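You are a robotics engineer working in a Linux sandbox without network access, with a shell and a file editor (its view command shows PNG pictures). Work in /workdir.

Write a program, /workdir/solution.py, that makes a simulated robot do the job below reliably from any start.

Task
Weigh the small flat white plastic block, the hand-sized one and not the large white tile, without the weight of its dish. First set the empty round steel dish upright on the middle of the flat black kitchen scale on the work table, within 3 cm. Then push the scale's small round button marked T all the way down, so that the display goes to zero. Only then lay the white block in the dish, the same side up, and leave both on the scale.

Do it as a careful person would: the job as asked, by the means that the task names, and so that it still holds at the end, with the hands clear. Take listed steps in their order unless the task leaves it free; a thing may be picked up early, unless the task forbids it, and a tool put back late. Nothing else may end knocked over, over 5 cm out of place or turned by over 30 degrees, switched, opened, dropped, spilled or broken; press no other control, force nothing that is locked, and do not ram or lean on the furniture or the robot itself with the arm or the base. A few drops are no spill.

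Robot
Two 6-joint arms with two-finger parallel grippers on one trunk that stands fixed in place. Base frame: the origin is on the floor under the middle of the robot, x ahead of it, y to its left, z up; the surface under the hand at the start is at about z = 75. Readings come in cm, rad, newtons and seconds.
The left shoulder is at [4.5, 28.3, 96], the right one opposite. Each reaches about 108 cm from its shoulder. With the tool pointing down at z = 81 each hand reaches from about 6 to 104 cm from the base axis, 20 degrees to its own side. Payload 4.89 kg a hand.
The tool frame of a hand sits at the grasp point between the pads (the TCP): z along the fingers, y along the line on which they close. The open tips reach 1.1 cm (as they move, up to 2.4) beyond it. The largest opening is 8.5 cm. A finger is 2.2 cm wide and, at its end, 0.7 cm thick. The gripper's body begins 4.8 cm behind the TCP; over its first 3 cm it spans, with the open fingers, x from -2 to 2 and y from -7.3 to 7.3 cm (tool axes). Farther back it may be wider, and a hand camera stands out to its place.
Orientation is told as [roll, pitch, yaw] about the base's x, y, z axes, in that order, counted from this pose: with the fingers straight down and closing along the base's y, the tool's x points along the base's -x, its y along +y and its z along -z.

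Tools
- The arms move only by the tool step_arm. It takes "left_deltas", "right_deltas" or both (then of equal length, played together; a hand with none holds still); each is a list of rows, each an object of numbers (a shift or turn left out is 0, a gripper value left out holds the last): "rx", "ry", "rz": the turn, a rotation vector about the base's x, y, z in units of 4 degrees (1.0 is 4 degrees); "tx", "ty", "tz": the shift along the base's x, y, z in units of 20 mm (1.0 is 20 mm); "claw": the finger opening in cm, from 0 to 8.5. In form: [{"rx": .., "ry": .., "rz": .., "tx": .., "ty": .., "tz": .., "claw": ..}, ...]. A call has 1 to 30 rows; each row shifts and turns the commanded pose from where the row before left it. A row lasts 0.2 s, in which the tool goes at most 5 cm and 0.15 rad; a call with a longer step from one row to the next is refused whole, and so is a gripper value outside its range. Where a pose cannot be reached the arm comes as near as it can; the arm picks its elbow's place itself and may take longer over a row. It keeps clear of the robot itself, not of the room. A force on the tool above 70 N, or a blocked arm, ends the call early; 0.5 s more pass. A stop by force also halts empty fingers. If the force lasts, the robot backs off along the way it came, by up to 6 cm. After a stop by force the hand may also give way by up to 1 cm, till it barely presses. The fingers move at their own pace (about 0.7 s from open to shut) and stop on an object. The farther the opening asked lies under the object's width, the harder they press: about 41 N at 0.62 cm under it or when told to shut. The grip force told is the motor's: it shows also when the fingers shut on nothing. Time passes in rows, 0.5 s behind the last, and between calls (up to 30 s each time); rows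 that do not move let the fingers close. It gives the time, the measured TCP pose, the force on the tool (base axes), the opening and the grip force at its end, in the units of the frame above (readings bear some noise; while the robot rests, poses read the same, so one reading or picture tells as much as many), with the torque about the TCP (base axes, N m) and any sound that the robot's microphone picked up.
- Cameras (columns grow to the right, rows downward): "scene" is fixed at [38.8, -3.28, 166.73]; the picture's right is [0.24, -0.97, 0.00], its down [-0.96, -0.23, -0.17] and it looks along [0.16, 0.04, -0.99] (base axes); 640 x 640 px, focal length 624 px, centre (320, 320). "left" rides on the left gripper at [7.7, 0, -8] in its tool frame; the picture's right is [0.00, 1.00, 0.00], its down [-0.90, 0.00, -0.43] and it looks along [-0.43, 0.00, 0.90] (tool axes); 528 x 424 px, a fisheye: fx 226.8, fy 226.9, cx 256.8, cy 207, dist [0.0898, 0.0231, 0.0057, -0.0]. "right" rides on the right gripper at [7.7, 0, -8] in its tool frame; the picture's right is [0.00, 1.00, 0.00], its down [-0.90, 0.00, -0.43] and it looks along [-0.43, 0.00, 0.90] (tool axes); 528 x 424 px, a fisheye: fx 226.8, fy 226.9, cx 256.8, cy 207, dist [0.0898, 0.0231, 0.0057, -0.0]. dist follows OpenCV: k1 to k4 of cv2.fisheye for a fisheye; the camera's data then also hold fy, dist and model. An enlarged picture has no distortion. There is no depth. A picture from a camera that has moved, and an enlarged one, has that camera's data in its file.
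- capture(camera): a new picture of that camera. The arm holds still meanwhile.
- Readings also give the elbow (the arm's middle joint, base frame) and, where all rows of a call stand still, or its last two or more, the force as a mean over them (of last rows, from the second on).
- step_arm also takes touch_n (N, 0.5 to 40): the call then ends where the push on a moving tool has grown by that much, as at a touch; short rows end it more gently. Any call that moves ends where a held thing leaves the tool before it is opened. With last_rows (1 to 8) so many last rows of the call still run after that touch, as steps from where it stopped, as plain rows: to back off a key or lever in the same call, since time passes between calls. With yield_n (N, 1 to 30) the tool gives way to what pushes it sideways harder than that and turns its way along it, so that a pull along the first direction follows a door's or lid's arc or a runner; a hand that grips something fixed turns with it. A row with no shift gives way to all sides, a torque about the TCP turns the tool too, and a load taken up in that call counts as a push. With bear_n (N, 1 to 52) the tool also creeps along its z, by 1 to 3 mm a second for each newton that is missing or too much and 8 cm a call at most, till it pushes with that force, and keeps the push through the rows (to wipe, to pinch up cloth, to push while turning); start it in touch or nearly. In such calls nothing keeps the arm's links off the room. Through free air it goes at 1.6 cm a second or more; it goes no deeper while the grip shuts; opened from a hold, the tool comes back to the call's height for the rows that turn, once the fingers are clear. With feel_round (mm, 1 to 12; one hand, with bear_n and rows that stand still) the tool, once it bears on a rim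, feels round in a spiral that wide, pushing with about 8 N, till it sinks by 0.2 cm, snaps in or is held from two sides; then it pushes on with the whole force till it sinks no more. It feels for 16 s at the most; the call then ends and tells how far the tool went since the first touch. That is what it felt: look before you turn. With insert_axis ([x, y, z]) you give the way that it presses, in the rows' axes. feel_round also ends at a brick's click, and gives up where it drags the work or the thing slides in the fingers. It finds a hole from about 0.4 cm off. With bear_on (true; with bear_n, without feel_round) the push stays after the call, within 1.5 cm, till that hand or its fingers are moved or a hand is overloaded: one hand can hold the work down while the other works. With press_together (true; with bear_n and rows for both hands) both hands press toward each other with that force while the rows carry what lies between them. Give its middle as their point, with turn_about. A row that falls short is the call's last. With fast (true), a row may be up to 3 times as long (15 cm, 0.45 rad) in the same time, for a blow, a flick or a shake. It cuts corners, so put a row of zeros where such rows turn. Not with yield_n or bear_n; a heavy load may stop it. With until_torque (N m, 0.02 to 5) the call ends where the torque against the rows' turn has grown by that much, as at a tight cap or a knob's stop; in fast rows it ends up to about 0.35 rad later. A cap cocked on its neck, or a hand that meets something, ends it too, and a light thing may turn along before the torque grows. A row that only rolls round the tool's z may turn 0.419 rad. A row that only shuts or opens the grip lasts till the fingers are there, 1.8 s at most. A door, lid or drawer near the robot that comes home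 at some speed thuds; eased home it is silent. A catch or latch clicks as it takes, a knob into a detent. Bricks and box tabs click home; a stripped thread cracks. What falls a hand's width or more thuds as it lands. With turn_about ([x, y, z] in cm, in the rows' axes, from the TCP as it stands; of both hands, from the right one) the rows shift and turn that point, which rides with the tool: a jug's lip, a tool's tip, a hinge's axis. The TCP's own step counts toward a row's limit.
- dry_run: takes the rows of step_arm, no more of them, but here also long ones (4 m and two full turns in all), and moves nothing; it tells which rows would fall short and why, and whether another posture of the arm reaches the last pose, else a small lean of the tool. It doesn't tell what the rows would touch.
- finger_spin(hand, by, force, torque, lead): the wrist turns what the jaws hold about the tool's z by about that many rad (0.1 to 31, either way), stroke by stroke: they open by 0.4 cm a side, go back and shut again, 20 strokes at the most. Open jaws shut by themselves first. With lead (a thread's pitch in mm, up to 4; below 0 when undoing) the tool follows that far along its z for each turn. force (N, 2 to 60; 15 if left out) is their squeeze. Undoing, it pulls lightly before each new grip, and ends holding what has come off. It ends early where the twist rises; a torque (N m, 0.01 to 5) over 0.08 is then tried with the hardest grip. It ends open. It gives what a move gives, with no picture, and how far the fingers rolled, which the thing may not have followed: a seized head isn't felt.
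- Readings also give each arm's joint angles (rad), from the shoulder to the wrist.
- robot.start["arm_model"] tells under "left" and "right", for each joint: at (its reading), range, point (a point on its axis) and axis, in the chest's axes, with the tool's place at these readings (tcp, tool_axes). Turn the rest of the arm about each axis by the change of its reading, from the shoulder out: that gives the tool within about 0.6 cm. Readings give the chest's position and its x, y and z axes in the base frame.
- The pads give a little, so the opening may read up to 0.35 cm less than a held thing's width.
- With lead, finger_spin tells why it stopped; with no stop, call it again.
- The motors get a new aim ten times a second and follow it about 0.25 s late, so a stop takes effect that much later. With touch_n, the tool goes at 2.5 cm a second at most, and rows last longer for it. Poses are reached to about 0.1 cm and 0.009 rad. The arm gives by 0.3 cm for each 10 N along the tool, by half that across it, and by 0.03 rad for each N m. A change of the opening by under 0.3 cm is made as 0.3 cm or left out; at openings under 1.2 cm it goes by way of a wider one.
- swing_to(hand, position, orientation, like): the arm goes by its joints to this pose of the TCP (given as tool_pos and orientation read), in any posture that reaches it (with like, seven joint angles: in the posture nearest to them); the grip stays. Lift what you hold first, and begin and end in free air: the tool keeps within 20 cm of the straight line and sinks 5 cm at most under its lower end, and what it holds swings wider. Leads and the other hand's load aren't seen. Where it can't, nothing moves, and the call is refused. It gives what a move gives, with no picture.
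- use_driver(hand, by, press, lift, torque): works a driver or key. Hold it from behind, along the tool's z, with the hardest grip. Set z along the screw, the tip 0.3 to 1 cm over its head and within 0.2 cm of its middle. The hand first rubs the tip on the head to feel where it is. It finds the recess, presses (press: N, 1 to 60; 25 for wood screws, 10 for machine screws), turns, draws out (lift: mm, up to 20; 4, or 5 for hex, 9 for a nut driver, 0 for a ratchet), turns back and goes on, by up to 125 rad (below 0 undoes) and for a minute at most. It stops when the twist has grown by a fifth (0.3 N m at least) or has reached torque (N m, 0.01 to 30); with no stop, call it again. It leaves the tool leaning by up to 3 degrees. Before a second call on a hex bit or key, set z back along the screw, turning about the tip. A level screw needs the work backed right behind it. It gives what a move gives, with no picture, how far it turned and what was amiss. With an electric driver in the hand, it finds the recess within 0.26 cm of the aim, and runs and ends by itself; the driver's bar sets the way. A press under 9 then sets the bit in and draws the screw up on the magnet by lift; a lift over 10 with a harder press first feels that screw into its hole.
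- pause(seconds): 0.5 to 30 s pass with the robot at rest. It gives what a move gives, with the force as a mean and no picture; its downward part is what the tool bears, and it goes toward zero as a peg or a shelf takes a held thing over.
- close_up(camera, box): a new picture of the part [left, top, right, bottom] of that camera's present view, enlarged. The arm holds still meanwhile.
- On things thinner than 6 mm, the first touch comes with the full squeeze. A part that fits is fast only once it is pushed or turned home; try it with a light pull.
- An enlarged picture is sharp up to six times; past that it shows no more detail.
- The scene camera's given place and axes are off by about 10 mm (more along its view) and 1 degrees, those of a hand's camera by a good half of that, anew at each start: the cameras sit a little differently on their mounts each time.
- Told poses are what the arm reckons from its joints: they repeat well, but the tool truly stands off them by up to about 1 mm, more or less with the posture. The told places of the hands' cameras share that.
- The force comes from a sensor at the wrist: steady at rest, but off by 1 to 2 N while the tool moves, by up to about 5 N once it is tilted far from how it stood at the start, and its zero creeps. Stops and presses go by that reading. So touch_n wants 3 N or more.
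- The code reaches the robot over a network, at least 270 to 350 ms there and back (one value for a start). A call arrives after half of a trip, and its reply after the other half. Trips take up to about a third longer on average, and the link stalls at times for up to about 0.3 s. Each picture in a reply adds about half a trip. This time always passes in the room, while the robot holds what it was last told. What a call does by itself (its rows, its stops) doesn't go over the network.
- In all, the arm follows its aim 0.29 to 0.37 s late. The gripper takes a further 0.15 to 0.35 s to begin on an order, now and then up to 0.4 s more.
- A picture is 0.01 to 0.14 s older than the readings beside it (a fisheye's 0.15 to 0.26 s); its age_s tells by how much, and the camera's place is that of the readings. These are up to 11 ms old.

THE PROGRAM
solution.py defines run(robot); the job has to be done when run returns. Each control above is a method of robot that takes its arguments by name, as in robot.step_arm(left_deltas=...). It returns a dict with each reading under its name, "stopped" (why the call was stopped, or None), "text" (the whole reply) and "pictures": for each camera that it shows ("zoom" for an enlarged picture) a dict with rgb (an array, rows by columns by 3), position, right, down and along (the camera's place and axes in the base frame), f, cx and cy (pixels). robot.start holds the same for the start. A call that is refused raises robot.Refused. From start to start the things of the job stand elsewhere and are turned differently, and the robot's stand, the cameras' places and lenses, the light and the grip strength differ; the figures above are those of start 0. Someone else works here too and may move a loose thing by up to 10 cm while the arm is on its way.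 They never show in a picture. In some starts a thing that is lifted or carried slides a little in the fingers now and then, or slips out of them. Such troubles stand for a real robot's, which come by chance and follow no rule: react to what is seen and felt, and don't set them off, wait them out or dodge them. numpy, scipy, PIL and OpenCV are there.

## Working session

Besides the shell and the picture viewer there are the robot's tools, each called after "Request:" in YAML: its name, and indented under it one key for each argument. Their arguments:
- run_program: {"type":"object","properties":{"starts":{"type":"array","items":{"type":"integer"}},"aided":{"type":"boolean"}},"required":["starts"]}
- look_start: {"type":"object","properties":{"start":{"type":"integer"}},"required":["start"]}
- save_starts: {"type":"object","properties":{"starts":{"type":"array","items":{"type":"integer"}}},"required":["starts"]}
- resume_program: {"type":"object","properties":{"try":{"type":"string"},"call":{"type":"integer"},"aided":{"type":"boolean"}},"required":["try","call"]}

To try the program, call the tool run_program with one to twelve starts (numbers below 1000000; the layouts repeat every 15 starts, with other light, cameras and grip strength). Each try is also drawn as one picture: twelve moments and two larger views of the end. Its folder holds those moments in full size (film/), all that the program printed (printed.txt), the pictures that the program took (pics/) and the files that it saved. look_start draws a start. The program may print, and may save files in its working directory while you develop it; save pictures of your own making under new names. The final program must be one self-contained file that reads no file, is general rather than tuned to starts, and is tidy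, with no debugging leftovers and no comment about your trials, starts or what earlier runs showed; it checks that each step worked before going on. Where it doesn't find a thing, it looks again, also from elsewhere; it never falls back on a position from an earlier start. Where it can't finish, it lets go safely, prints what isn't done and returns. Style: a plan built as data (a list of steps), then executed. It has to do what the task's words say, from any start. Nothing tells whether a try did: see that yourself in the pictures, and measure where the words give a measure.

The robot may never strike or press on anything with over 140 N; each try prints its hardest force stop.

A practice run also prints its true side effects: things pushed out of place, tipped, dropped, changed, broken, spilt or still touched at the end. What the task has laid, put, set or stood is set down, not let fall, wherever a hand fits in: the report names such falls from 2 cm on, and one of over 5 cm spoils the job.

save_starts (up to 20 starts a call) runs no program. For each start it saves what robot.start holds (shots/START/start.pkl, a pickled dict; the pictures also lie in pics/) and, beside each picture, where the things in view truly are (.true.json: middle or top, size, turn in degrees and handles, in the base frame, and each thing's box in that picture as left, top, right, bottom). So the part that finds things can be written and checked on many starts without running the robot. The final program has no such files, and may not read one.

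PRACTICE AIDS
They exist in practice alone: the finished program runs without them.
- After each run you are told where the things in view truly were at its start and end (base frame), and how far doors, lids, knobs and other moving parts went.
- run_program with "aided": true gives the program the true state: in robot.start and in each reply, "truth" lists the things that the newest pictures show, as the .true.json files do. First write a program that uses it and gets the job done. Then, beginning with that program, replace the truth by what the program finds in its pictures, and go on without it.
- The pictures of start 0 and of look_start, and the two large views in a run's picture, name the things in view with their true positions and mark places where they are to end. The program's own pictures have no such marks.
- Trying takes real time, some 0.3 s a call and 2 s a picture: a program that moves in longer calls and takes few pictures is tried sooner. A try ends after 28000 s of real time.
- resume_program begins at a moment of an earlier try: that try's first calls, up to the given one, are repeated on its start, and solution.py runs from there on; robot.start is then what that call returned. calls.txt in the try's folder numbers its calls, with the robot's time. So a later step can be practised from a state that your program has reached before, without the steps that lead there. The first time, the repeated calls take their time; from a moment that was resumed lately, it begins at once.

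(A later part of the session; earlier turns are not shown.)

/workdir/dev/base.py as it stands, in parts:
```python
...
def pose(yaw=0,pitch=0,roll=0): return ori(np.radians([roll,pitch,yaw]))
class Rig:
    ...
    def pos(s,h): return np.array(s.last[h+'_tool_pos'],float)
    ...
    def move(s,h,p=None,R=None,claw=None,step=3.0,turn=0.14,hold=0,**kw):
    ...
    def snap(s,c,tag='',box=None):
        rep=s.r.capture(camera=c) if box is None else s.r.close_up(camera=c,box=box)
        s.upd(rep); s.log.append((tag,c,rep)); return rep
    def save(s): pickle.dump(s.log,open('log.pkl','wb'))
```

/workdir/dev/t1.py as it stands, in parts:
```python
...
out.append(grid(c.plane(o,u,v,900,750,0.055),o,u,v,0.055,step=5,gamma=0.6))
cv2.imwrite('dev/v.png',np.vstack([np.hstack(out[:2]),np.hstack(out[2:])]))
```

```bash
cd /workdir; cut -c1-260 runs/003_start0/printed.txt | head -56; ls runs/003_start0/pics | grep png | tr '\n' ' '
```

```text
right -> [ 46 -25 106] at [46.01, -25.0, 106.01] [0.0, -0.002, 0.0] F [-0.2, 0.4, -0.1] T [-0.05, -0.03, 0.01] w 8.51 0.0 t 1.9 []
right -> [ 46 -10  95] at [45.99, -10.01, 95.04] [0.002, -0.435, 0.345] F [-2.6, -1.9, -1.2] T [0.23, -0.44, 0.02] w 8.51 0.1 t 4.3 []
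   TRUTH  {'name': 'steel parts dish', 'centre': [61.6, -6.7, 77.1], 'size': [15.0, 14.6, 4.2], 'yaw': 178.0, 'tilt': 0, 'foot_top_z': [75.0, 79.2]}
[ 0.25881905 -0.13443089 -0.9565255 ]
left -> [58.6  5.3 92. ] at [58.59, 5.29, 92.03] [-0.141, -0.26, 0.033] F [-0.7, 0.8, -0.2] T [-0.1, -0.06, -0.02] w 3.52 0.0 t 7.3 []
left -> [60.3  1.  83.9] at [60.32, 1.0, 83.85] [-0.148, -0.259, 0.043] F [0.2, 0.3, 0.0] T [-0.07, 0.04, -0.01] w 3.52 0.1 t 9.6 []
left -> [61.6  0.3 79.1] at [61.59, 0.32, 79.07] [-0.149, -0.257, 0.035] F [-0.3, 0.6, 1.0] T [-0.07, 0.0, 0.01] w 3.52 0.1 t 12.5 []
left -> None at [61.63, 0.21, 79.5] [-0.178, -0.255, 0.035] F [-3.6, -0.6, 7.9] T [-1.02, 0.1, -0.31] w 0.56 39.4 t 15.6 []
   TRUTH gripped {'name': 'steel parts dish', 'centre': [61.6, -6.7, 77.3], 'size': [15.0, 14.6, 4.2], 'yaw': 178.0, 'tilt': 2, 'foot_top_z': [74.9, 79.6]}
left -> [61.6  0.3 82.1] at [61.6, 0.42, 81.58] [-0.136, -0.258, 0.033] F [-0.4, 0.1, -2.3] T [0.2, -0.01, 0.0] w 0.29 36.1 t 18.8 []
   TRUTH lifted {'name': 'steel parts dish', 'centre': [61.8, -6.2, 78.2], 'size': [15.0, 14.6, 4.2], 'yaw': -180.0, 'tilt': 12, 'foot_top_z': [74.6, 81.9]}
   TRUTH  {'name': 'kitchen scale pan', 'top': [67.8, 14.0, 76.8], 'size': [14.6, 14.0], 'yaw': -90.0}
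left -> [67.8 21.  82.1] at [67.75, 20.92, 82.5] [-0.166, -0.258, 0.038] F [-1.5, -2.7, 3.3] T [-0.6, 0.01, -0.09] w 0.32 36.1 t 24.6 []
   TRUTH carried {'name': 'steel parts dish', 'centre': [67.9, 14.2, 79.5], 'size': [15.0, 14.6, 4.2], 'yaw': 179.0, 'tilt': 8, 'foot_top_z': [76.3, 82.7]}
STOP stopped in row 4 (left hand): the force on the tool changed by as much as was asked; the commanded pose now lies on the row's line, as far along as the tool got
left -> [67.8 21.  80.1] at [67.74, 21.01, 82.46] [-0.174, -0.258, 0.038] F [-0.2, -0.4, 1.1] T [-0.34, -0.03, 0.0] w 0.29 36.3 t 27.0 []
   TRUTH down {'name': 'steel parts dish', 'centre': [67.9, 14.2, 79.5], 'size': [15.0, 14.6, 4.2], 'yaw': 179.0, 'tilt': 8, 'foot_top_z': [76.3, 82.7]}
left -> None at [67.72, 20.99, 82.52] [-0.176, -0.258, 0.04] F [-0.4, 0.3, -0.2] T [-0.04, -0.03, 0.01] w 3.01 0.1 t 30.8 []
   TRUTH released {'name': 'steel parts dish', 'centre': [67.9, 14.6, 78.9], 'size': [15.0, 14.6, 4.2], 'yaw': 179.0, 'tilt': 0, 'foot_top_z': [76.8, 81.0]}
left -> [65.9 21.9 89.2] at [65.93, 21.9, 88.96] [-0.148, -0.262, 0.033] F [-0.3, 0.0, 0.5] T [0.01, 0.0, 0.03] w 3.01 0.0 t 32.9 []
left -> [70.8 14.  92. ] at [70.84, 14.0, 92.09] [0.009, 0.004, 0.004] F [-0.7, -0.2, -0.1] T [0.02, -0.09, -0.02] w 8.51 0.0 t 34.6 []
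   TRUTH  {'name': 'kitchen scale tare button', 'centre': [57.6, 9.0, 76.9], 'handles': [[57.6, 9.0, 77.1]], 'moves': 'slides', 'axis': [0.0, 0.0, -1.0], 'now': -0.0, 'shut_open': [0.0, 0.2]}
left -> [57.6  9.  83. ] at [57.61, 8.97, 82.98] [-0.006, 0.0, 0.004] F [-0.4, -0.1, -0.3] T [0.03, -0.04, 0.01] w 0.0 24.5 t 39.0 []
left -> [57.6  9.  80. ] at [57.6, 9.08, 79.96] [0.001, 0.002, -0.007] F [-0.4, -0.2, 0.1] T [0.03, -0.03, 0.01] w 0.0 24.6 t 41.2 []
left -> [57.6  9.  79.8] at [57.62, 8.99, 79.77] [0.002, 0.002, 0.002] F [-0.1, -0.1, -0.4] T [0.03, 0.0, 0.02] w 0.0 24.3 t 43.0 []
   TRUTH  {'name': 'kitchen scale tare button', 'centre': [57.6, 9.0, 76.9], 'handles': [[57.6, 9.0, 77.1]], 'moves': 'slides', 'axis': [0.0, 0.0, -1.0], 'now': -0.0, 'shut_open': [0.0, 0.2]}
left -> [57.6  9.  79.7] at [57.62, 8.99, 79.77] [0.002, 0.002, 0.002] F [-0.1, -0.2, -0.5] T [0.05, 0.0, 0.02] w 0.0 23.7 t 45.2 []
   TRUTH  {'name': 'kitchen scale tare button', 'centre': [57.6, 9.0, 76.9], 'handles': [[57.6, 9.0, 77.1]], 'moves': 'slides', 'axis': [0.0, 0.0, -1.0], 'now': -0.0, 'shut_open': [0.0, 0.2]}
left -> [57.6  9.  79.6] at [57.49, 8.97, 79.57] [-0.005, -0.009, 0.002] F [-1.2, 0.1, 0.2] T [-0.03, -0.17, 0.0] w 0.0 23.9 t 47.5 []
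   TRUTH  {'name': 'kitchen scale tare button', 'centre': [57.6, 9.0, 76.9], 'handles': [[57.6, 9.0, 77.1]], 'moves': 'slides', 'axis': [0.0, 0.0, -1.0], 'now': -0.0, 'shut_open': [0.0, 0.2]}
left -> [57.6  9.  79.5] at [57.61, 8.98, 79.47] [0.002, 0.002, -0.007] F [-1.4, -0.3, -1.0] T [0.04, -0.19, 0.01] w 0.0 24.0 t 49.7 []
   TRUTH  {'name': 'kitchen scale tare button', 'centre': [57.6, 9.0, 76.9], 'handles': [[57.6, 9.0, 77.1]], 'moves': 'slides', 'axis': [0.0, 0.0, -1.0], 'now': -0.0, 'shut_open': [0.0, 0.2]}
left -> [57.6  9.  79.4] at [57.61, 8.98, 79.47] [0.002, 0.001, 0.002] F [-1.5, -0.5, -0.8] T [0.05, -0.19, 0.01] w 0.0 24.0 t 52.0 []
   TRUTH  {'name': 'kitchen scale tare button', 'centre': [57.6, 9.0, 76.9], 'handles': [[57.6, 9.0, 77.1]], 'moves': 'slides', 'axis': [0.0, 0.0, -1.0], 'now': -0.0, 'shut_open': [0.0, 0.2]}
left -> [57.6  9.  79.3] at [57.6, 9.04, 79.34] [0.0, 0.0, 0.002] F [-0.4, -2.1, 2.5] T [0.03, -0.11, 0.01] w 0.0 30.8 t 54.2 []
   TRUTH  {'name': 'kitchen scale tare button', 'centre': [57.6, 9.0, 76.8], 'handles': [[57.6, 9.0, 77.0]], 'moves': 'slides', 'axis': [0.0, 0.0, -1.0], 'now': 0.06, 'shut_open': [0.0, 0.2]}
left -> [57.6  9.  79.2] at [57.59, 9.05, 79.27] [0.002, 0.0, 0.002] F [-1.0, -1.2, 3.4] T [0.07, -0.11, 0.0] w 0.0 30.5 t 56.4 []
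   TRUTH  {'name': 'kitchen scale tare button', 'centre': [57.6, 9.0, 76.8], 'handles': [[57.6, 9.0, 76.9]], 'moves': 'slides', 'axis': [0.0, 0.0, -1.0], 'now': 0.14, 'shut_open': [0.0, 0.2]}
left -> [57.6  9.  79.1] at [57.6, 9.06, 79.19] [-0.003, 0.0, 0.002] F [-2.4, 2.9, 7.7] T [0.04, -0.07, 0.0] w 0.0 31.3 t 58.7 []
   TRUTH  {'name': 'kitchen scale tare button', 'centre': [57.6, 9.0, 76.7], 'handles': [[57.6, 9.0, 76.8]], 'moves': 'slides', 'axis': [0.0, 0.0, -1.0], 'now': 0.2, 'shut_open': [0.0, 0.2]}
left -> [57.6  9.  79. ] at [57.6, 9.05, 79.18] [0.0, 0.0, -0.007] F [-3.2, 3.1, 11.6] T [0.03, -0.07, 0.04] w 0.0 31.7 t 60.9 []
   TRUTH  {'name': 'kitchen scale tare button', 'centre': [57.6, 9.0, 76.7], 'handles': [[57.6, 9.0, 76.8]], 'moves': 'slides', 'axis': [0.0, 0.0, -1.0], 'now': 0.2, 'shut_open': [0.0, 0.2]}
left -> [57.6 12.  88. ] at [57.58, 11.84, 87.55] [-0.003, 0.0, 0.002] F [-0.5, 0.4, -0.3] T [-0.07, -0.07, 0.0] w 0.0 24.2 t 63.8 []
left -> [ 55  25 100] at [55.05, 25.03, 100.03] [0.0, -0.003, 0.0] F [-1.0, 0.3, 0.3] T [-0.03, -0.13, 0.01] w 8.51 0.2 t 66.5 []
   TRUTH  {'name': 'white plastic block', 'centre': [57.6, -25.3, 75.7], 'size': [6.5, 11.6, 1.4], 'yaw': 10.0, 'tilt': 0, 'foot_top_z': [75.0, 76.4]}
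right -> [ 52 -24  88] at [52.02, -24.0, 87.94] [0.004, 0.001, 0.002] F [-0.4, 0.1, 0.0] T [-0.02, -0.05, 0.01] w 8.51 0.0 t 69.2 []
right -> [ 56 -24  84] at [56.02, -23.99, 84.03] [-0.005, -0.002, 0.002] F [0.1, -0.2, -0.2] T [0.03, -0.01, 0.01] w 8.51 0.0 t 70.6 []
right -> [ 57.6 -25.3  81. ] at [57.64, -25.34, 81.01] [0.007, -0.26, 0.17] F [-1.4, -0.7, -0.6] T [0.07, -0.23, 0.01] w 4.03 0.2 t 73.1 []
STOP stopped in row 10 (right hand): the force on the tool changed by as much as was asked; the commanded pose now lies on the row's line, as far along as the tool got
right -> [ 57.6 -25.3  77. ] at [57.6, -25.35, 78.82] [0.0, -0.258, 0.171] F [-0.9, -0.7, 0.8] T [0.11, -0.19, 0.01] w 4.03 0.0 t 76.0 []
   TRUTH touched {'name': 'white plastic block', 'centre': [57.6, -25.3, 75.7], 'size': [6.5, 11.6, 1.4], 'yaw': 10.0, 'tilt': 0, 'foot_top_z': [75.0, 76.3]}
right -> None at [57.6, -25.35, 78.82] [-0.002, -0.26, 0.173] F [-1.3, -0.9, -0.3] T [0.11, -0.21, 0.03] w 4.03 0.0 t 78.5 []
right -> [ 56.6 -19.4  78.8] at [56.74, -19.4, 78.8] [-0.002, -0.265, -0.346] F [-0.6, -3.6, 10.8] T [0.06, -0.2, 0.21] w 4.08 1.7 t 82.1 []
   TRUTH dragged {'name': 'white plastic block', 'centre': [56.8, -19.4, 75.7], 'size': [6.5, 11.6, 1.4], 'yaw': -20.0, 'tilt': 0, 'foot_top_z': [75.0, 76.3]}
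right -> [ 56.7 -19.4  83.8] at [56.67, -19.29, 83.33] [-0.002, -0.269, -0.345] F [-0.9, -0.8, -0.6] T [0.07, -0.18, 0.03] w 4.03 0.0 t 84.4 []
000_left.png 000_right.png 000_scene.png 003_scene.png 005_left.png 009_right.png 011_scene.png 012_left.png 014_scene.png 015_left.png 016_right.png 017_scene.png 019_scene.png 020_left.png 022_scene.png 024_scene.png 027_left.png 028_zoom.png 029_scene.png 031_left.png 035_left.png 037_left.png 040_left.png 042_left.png 044_left.png 047_left.png 049_left.png 051_left.png 054_left.png 056_left.png 059_scene.png 062_right.png 066_scene.png 070_scene.png 071_right.png 
```

View /workdir/runs/003_start0/film.png

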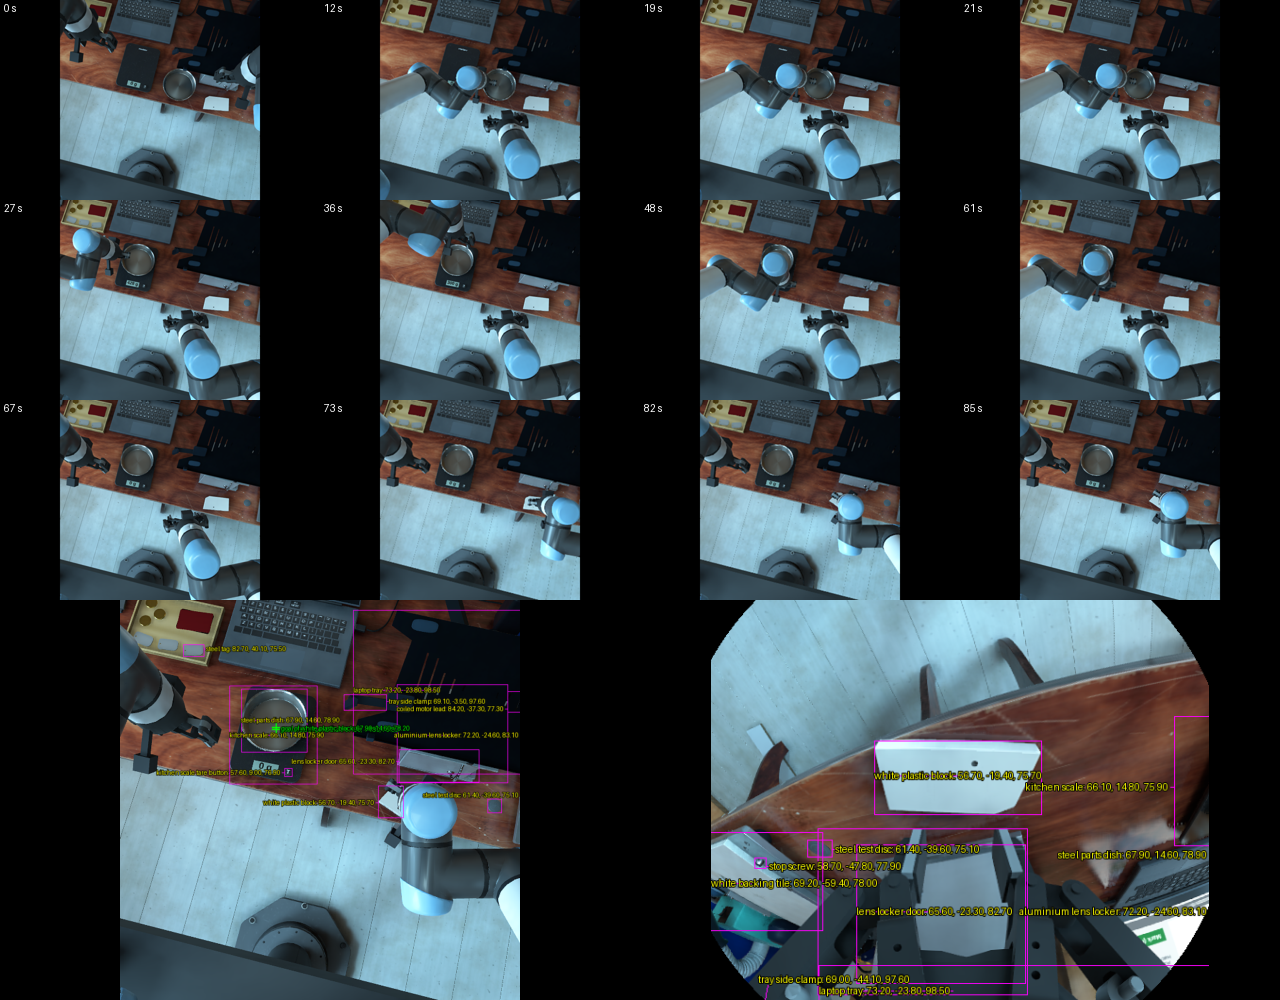

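```bash
cd /workdir; cat > dev/show.py <<'E'
import cv2,numpy as np,sys,glob
d=sys.argv[1]; cols=int(sys.argv[2]); size=int(sys.argv[3]); n=sys.argv[4:]
ims=[]
for k in n:
    f=sorted(glob.glob(f'{d}/pics/{k}*.png'))[0]
    im=cv2.imread(f); s=size/im.shape[1]; im=cv2.resize(im,None,fx=s,fy=s,interpolation=cv2.INTER_CUBIC)
    im=(255*(im/255.)**0.8).astype(np.uint8)
    cv2.putText(im,f.split('/')[-1],(5,20),0,0.6,(0,255,255),2); ims.append(im)
H=max(i.shape[0] for i in ims)
ims=[np.pad(i,((0,H-i.shape[0]),(0,0),(0,0))) for i in ims]
while len(ims)%cols: ims.append(np.zeros_like(ims[0]))
cv2.imwrite('dev/v.png',np.vstack([np.hstack(ims[i:i+cols]) for i in range(0,len(ims),cols)]))
E
python3 dev/show.py runs/003_start0 3 600 005 012 015 016 027 028 031 056 062
```

```text
(no output)
```

View /workdir/dev/v.png

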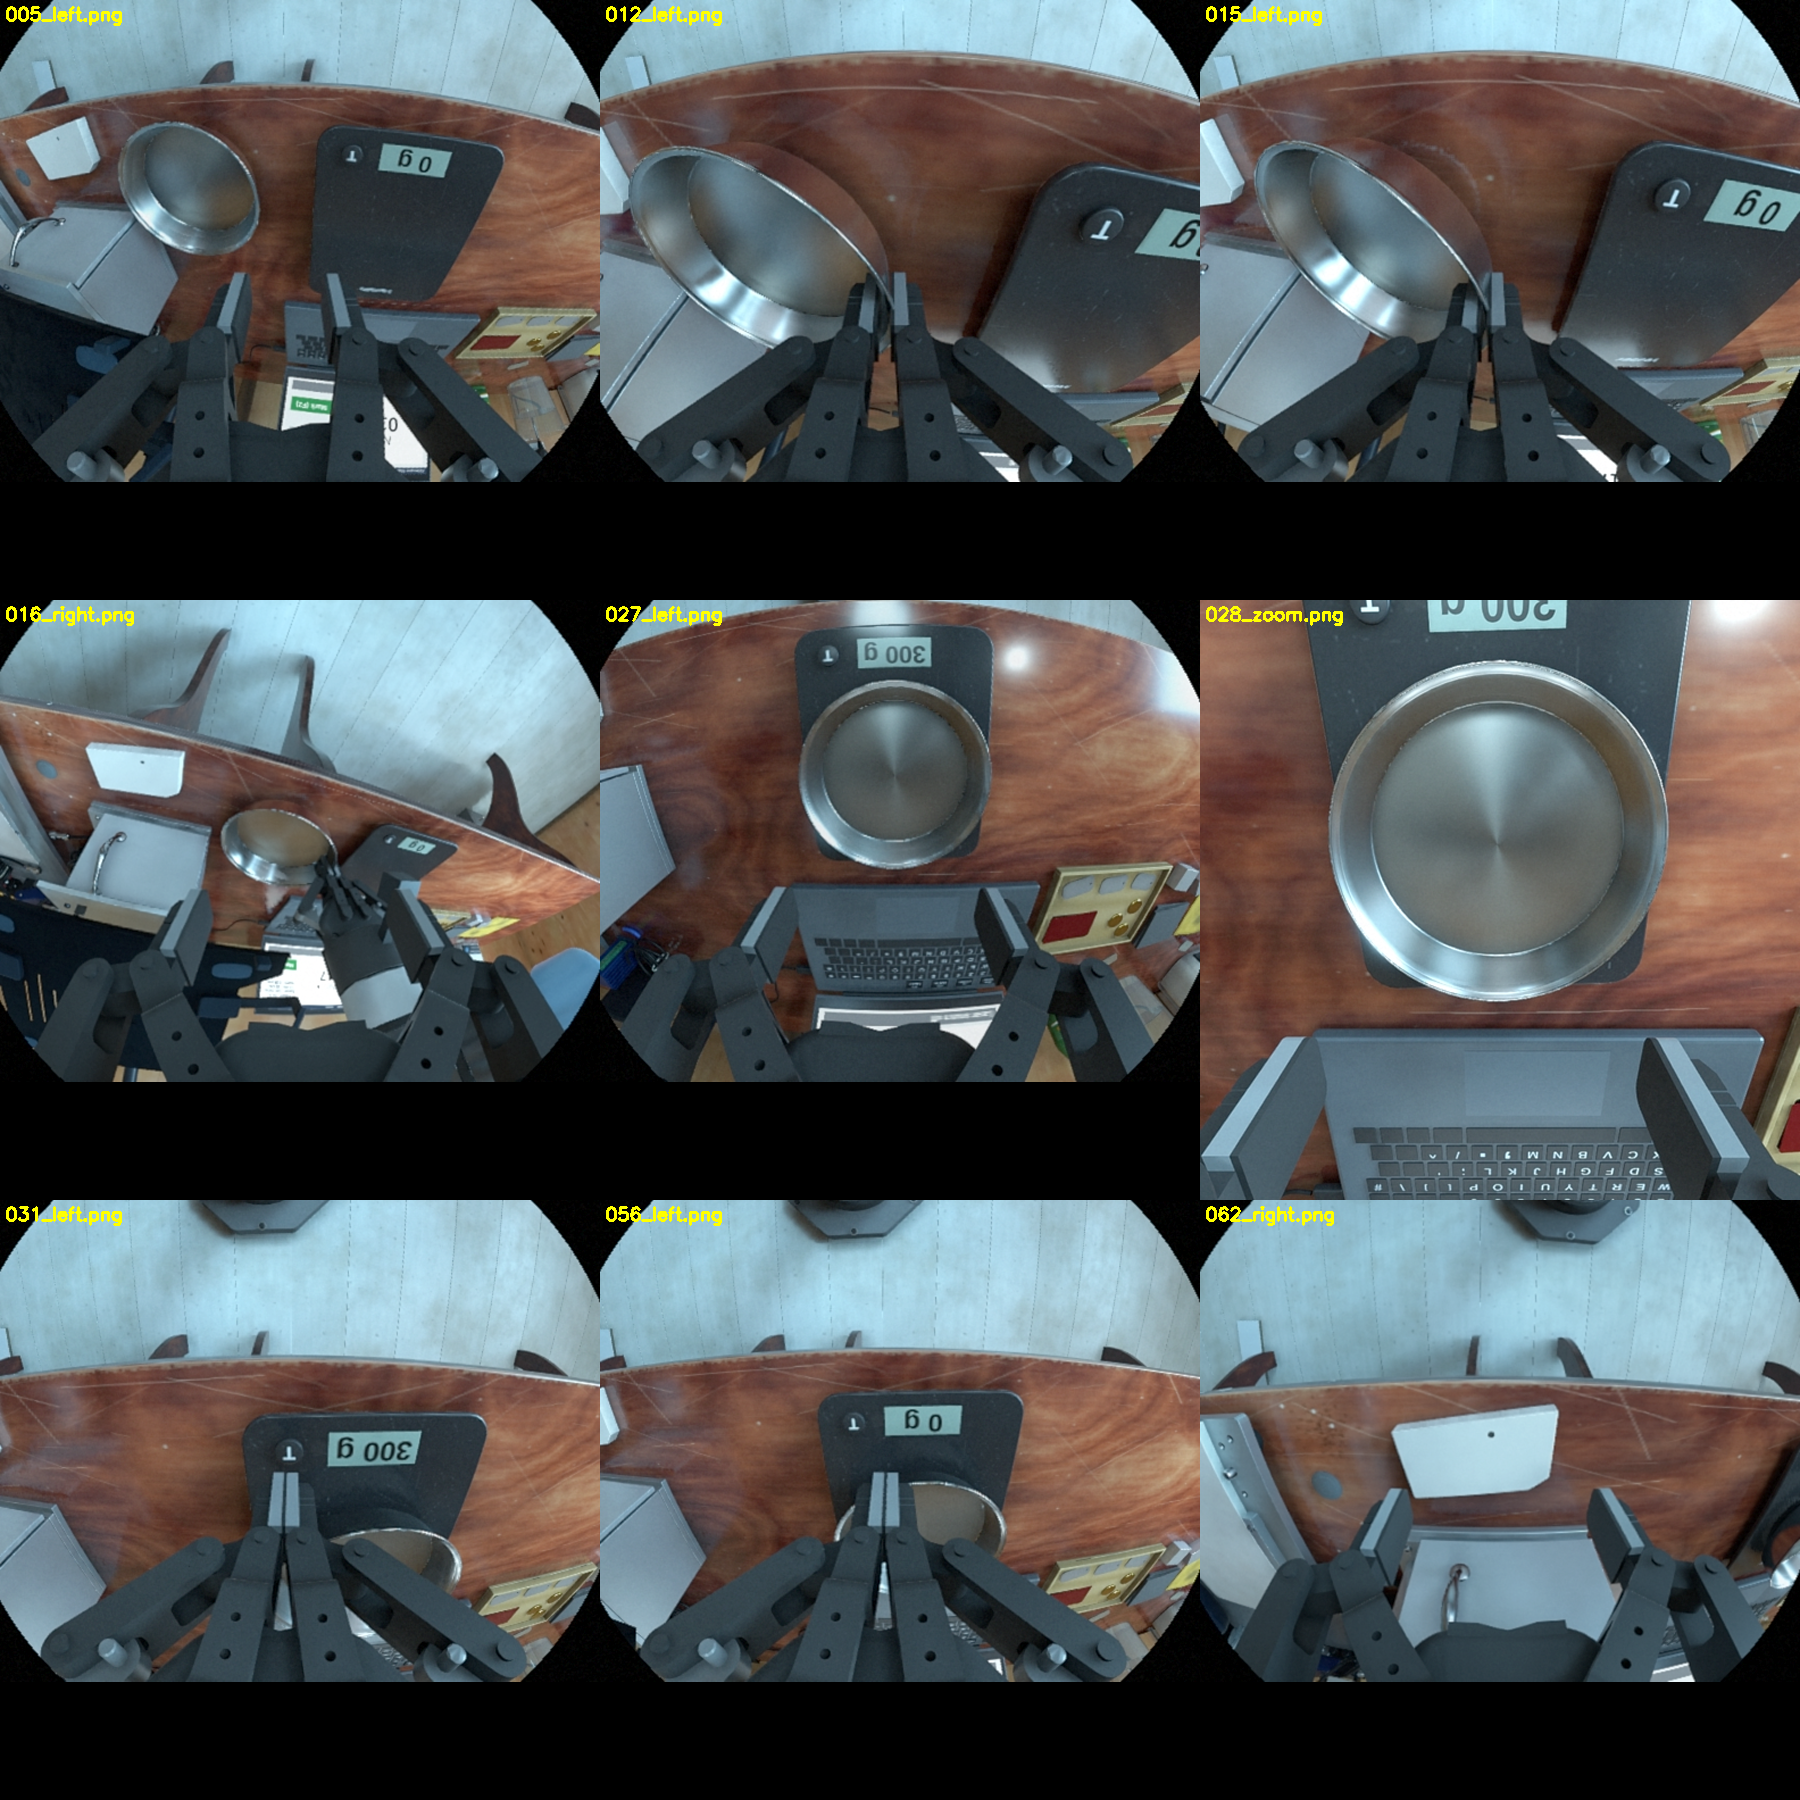

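```bash
cd /workdir; cat dev/base.py > solution.py; cat >> solution.py <<'E'
def T(g,name,cam='scene',tag=''):
    rep=g.snap(cam,tag)
    for t in rep['truth'] if isinstance(rep['truth'],list) else rep['truth']['things']:
        if t['name']==name:
            print('   TRUTH',tag,{k:v for k,v in t.items() if k not in('box','size','name')}); return t
    print('   not seen',name)
def run(robot):
    g=Rig(robot)
    g.move('right',[46,-25,106])
    g.move('right',[46,-14,88],pose(yaw=20,pitch=-35))
    first=True
    for beta,depth,alpha in [(20,2.4,-15),(20,3.0,0),(24,2.4,-15),(20,1.7,-15),(20,2.4,-30)]:
        d=T(g,'steel parts dish'); c=np.array(d['centre'])
        b=np.radians(beta)
        R=Rot.from_euler('x',-b).as_matrix()@pose(pitch=alpha)
        wall=np.array([0,-np.sin(b),-np.cos(b)])
        tip=c+[0,7.2,2.1]+depth*wall
        p=tip-2.35*R[:,2]
        print('=====',beta,depth,alpha)
        if first: g.move('left',[c[0]-3,c[1]+12,92],R,claw=2.5)
        first=False
        g.move('left',p-4*wall,R,claw=2.5)
        g.move('left',p,R,step=1,touch_n=5,hold=2)
        g.move('left',claw=0,hold=5); T(g,'steel parts dish',tag='gripped')
        g.move('left',g.pos('left')+[0,0,3],step=1,hold=3); T(g,'steel parts dish','right',tag='lifted');g.snap('left')
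        g.move('left',g.pos('left')-[0,0,3.5],step=0.3,touch_n=4,hold=2); T(g,'steel parts dish',tag='down')
        g.move('left',claw=2.5,hold=4)
        g.move('left',g.pos('left')-4*wall)
    g.move('left',[55,25,100],pose(),claw=8.5)
    d=T(g,'steel parts dish'); dc=np.array(d['centre'])
    blk=T(g,'white plastic block'); c=np.array(blk['centre']); y=blk['yaw']
    g.move('right',[52,-24,88],pose(),claw=8.5)
    R=pose(yaw=y,pitch=-15)
    g.move('right',[c[0],c[1],81],R,claw=4,hold=3)
    g.move('right',[c[0],c[1],77],R,step=0.3,touch_n=6,hold=2)
    g.move('right',g.pos('right')+[-1.5,3,0],pose(yaw=y-10,pitch=-15),step=0.5,turn=0.05,bear_n=8)
    g.move('right',g.pos('right')+[0,0,4]); g.move('right',[52,-22,84])
    blk=T(g,'white plastic block'); c=np.array(blk['centre']); y=blk['yaw']
    g.move('right',[c[0]-3,c[1],82],pose(yaw=y+90),claw=7.7,hold=3); g.snap('right')
    g.move('right',[c[0],c[1],80],pose(yaw=y+90))
    g.move('right',[c[0],c[1],75],step=0.3,touch_n=5,hold=2); g.snap('right')
    g.move('right',g.pos('right')+[0,0,0.6],hold=2)
    g.move('right',claw=5.8,hold=5);T(g,'white plastic block','right',tag='gripped')
    g.move('right',g.pos('right')+[0,0,2],hold=3);T(g,'white plastic block','right',tag='lifted')
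    g.move('right',g.pos('right')+[-2,0,3.5],pose(yaw=0),hold=3);T(g,'white plastic block','right',tag='turned')
    g.move('right',[dc[0]-3,dc[1],g.pos('right')[2]],hold=3);T(g,'white plastic block','right',tag='over')
    g.move('left',[dc[0]-8,14,88],pose(yaw=-70,pitch=-30))
    g.move('right',[dc[0]-3,dc[1],g.pos('right')[2]],hold=3);T(g,'white plastic block','left',tag='over')
    g.save()
E
```

```text
(no output)
```

Request:
run_program:
  starts: [3]
  aided: true

```text
start 3: the program ran to its end; ended at 156 s after 90 calls; force stops 0; side effects: white block is still touched; picture: runs/004_start3/film.png
truly, at the start (base frame, cm): steel parts dish middle [60.5, -5.0, 77.1], turned -90.0 degrees; kitchen scale pan top [67.8, 14.0, 76.8], turned -90.0 degrees; kitchen scale tare button middle [57.4, 8.5, 76.9], slid to -0.0 (shut 0.0, open 0.2); white plastic block middle [57.2, -23.4, 75.7], turned -23.0 degrees; dish top [60.5, -5.0, 76.4], turned -90.0 degrees; laptop tray middle [73.2, -23.8, 98.5], turned to -0.0 degrees (shut 0.0, open 40.0); lens locker door middle [65.6, -23.3, 82.7], turned to 0.0 degrees (shut 0.0, open 100.0); tray side clamp middle [69.0, -44.1, 97.6], slid to 0.0 (shut 0.0, open 6.4); aluminium lens locker middle [72.2, -24.6, 83.1], turned -90.0 degrees; tray side clamp middle [69.1, -3.5, 97.6], slid to 0.0 (shut 0.0, open 6.4); kitchen scale middle [66.0, 14.0, 75.9], turned -90.0 degrees; steel test disc middle [61.4, -39.6, 75.1], turned -70.0 degrees; stop screw middle [58.7, -47.8, 77.9], turned -90.0 degrees; round metal plug middle [75.9, -42.0, 75.8], turned -86.0 degrees; steel tag middle [82.7, 40.1, 75.5], turned -73.0 degrees; laptop middle [92.0, 17.5, 75.9], turned -90.0 degrees
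truly, at the end (base frame, cm): steel parts dish middle [59.1, -5.2, 77.1], turned -105.0 degrees; kitchen scale pan top [67.8, 14.0, 76.8], turned -90.0 degrees; kitchen scale tare button middle [57.4, 8.5, 76.9], slid to -0.0 (shut 0.0, open 0.2); white plastic block middle [56.1, -5.2, 81.2], turned -90.0 degrees; dish top [59.1, -5.2, 76.4], turned -105.0 degrees; kitchen scale middle [66.0, 14.0, 75.9], turned -90.0 degrees; tray side clamp middle [69.1, -3.5, 97.6], slid to 0.0 (shut 0.0, open 6.4); lens locker door middle [65.6, -23.3, 82.7], turned to 0.0 degrees (shut 0.0, open 100.0); aluminium lens locker middle [72.2, -24.6, 83.1], turned -90.0 degrees; laptop tray middle [73.2, -23.8, 98.5], turned to -0.0 degrees (shut 0.0, open 40.0); steel test disc middle [61.4, -39.6, 75.1], turned -70.0 degrees; laser data plug middle [98.0, 0.7, 75.9], turned 91.0 degrees; steel tag middle [82.7, 40.1, 75.5], turned -73.0 degrees; laptop middle [92.0, 17.5, 75.9], turned -90.0 degrees
truly, parts that move: kitchen scale tare button slides from 0 (shut) to 2 (open) mm: -0 at the start, -0 to -0 on the way, -0 at the end; laptop tray turns from 0 (shut) to 40 (open) degrees: -0 at the start, -0 to -0 on the way, -0 at the end; lens locker door turns from 0 (shut) to 100 (open) degrees: 0 at the start, 0 to 0 on the way, 0 at the end; tray side clamp slides from 0 (shut) to 64 (open) mm: 0 at the start, 0 to 0 on the way, 0 at the end
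2, -20.46, 78.83] [0.0, -0.274, -0.579] F [0.9, -3.1, 13.6] T [-0.09, 0.07, 0.0] w 3.77 2.8 t 121.0 []
right -> [ 56.  -20.5  82.8] at [55.9, -20.46, 82.21] [-0.007, -0.267, -0.576] F [0.4, -0.3, -0.8] T [0.03, 0.03, -0.01] w 3.94 0.0 t 123.0 []
right -> [ 52 -22  84] at [51.97, -21.99, 84.03] [-0.005, -0.267, -0.576] F [0.2, 0.4, -0.6] T [-0.07, 0.02, -0.01] w 3.94 0.0 t 124.5 []
   TRUTH  {'centre': [55.9, -20.6, 75.7], 'yaw': -33.0, 'tilt': 0, 'foot_top_z': [75.0, 76.4]}
right -> [ 52.9 -20.6  82. ] at [52.91, -20.55, 82.04] [0.004, -0.003, 0.988] F [0.5, -0.6, -0.6] T [0.1, 0.07, 0.01] w 7.75 0.1 t 129.1 []
right -> [ 55.9 -20.6  80. ] at [55.93, -20.53, 79.97] [-0.003, 0.002, 0.996] F [0.2, -0.9, -0.5] T [0.14, 0.02, 0.01] w 7.75 0.1 t 131.2 []
STOP stopped in row 15 (right hand): the force on the tool changed by as much as was asked; the commanded pose now lies on the row's line, as far along as the tool got
right -> [ 55.9 -20.6  75. ] at [55.94, -20.53, 76.5] [0.0, 0.0, 0.996] F [-1.2, -0.9, 4.7] T [0.14, 0.01, 0.04] w 7.41 0.6 t 135.1 []
right -> [ 55.9 -20.5  77.1] at [55.95, -20.59, 76.99] [0.0, 0.0, 0.996] F [0.5, -0.4, -0.1] T [0.05, 0.05, 0.01] w 7.68 0.1 t 138.0 []
right -> None at [55.94, -20.59, 77.0] [0.0, 0.0, 0.996] F [0.4, -0.3, -0.3] T [0.05, 0.04, 0.0] w 6.19 21.2 t 140.8 []
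   TRUTH gripped {'centre': [55.9, -20.6, 75.7], 'yaw': -33.0, 'tilt': 0, 'foot_top_z': [75.0, 76.4]}
right -> [ 55.9 -20.6  79. ] at [55.92, -20.61, 78.98] [0.0, 0.0, 0.996] F [1.2, -0.8, -1.8] T [0.12, 0.18, 0.0] w 6.19 20.8 t 143.2 []
   TRUTH lifted {'centre': [55.9, -20.6, 77.7], 'yaw': -33.0, 'tilt': 0, 'foot_top_z': [77.0, 78.4]}
right -> [ 53.9 -20.6  82.5] at [53.96, -20.62, 82.47] [0.0, 0.004, 0.005] F [-0.4, -0.4, -1.7] T [0.06, -0.07, 0.02] w 6.19 21.3 t 147.0 []
   TRUTH turned {'centre': [53.9, -20.6, 81.2], 'yaw': -90.0, 'tilt': 0, 'foot_top_z': [80.5, 81.9]}
right -> [56.1 -5.2 82.5] at [56.1, -5.15, 82.47] [0.0, 0.004, 0.005] F [-0.1, -1.4, -1.1] T [0.19, -0.03, 0.0] w 6.19 20.5 t 150.3 []
   TRUTH over {'centre': [56.1, -5.2, 81.2], 'yaw': -90.0, 'tilt': 0, 'foot_top_z': [80.5, 81.9]}
left -> [51.1 14.  88. ] at [51.13, 13.95, 88.03] [0.002, -0.523, -1.22] F [0.3, 1.0, -1.7] T [-0.2, 0.05, 0.01] w 8.53 0.2 t 153.9 []
right -> [56.1 -5.2 82.5] at [56.1, -5.15, 82.48] [0.0, 0.004, 0.005] F [0.1, -0.8, -0.9] T [0.12, -0.01, 0.0] w 6.19 20.6 t 155.7 []
   TRUTH over {'centre': [56.1, -5.2, 81.2], 'yaw': -90.0, 'tilt': 0, 'foot_top_z': [80.5, 81.9]}
```

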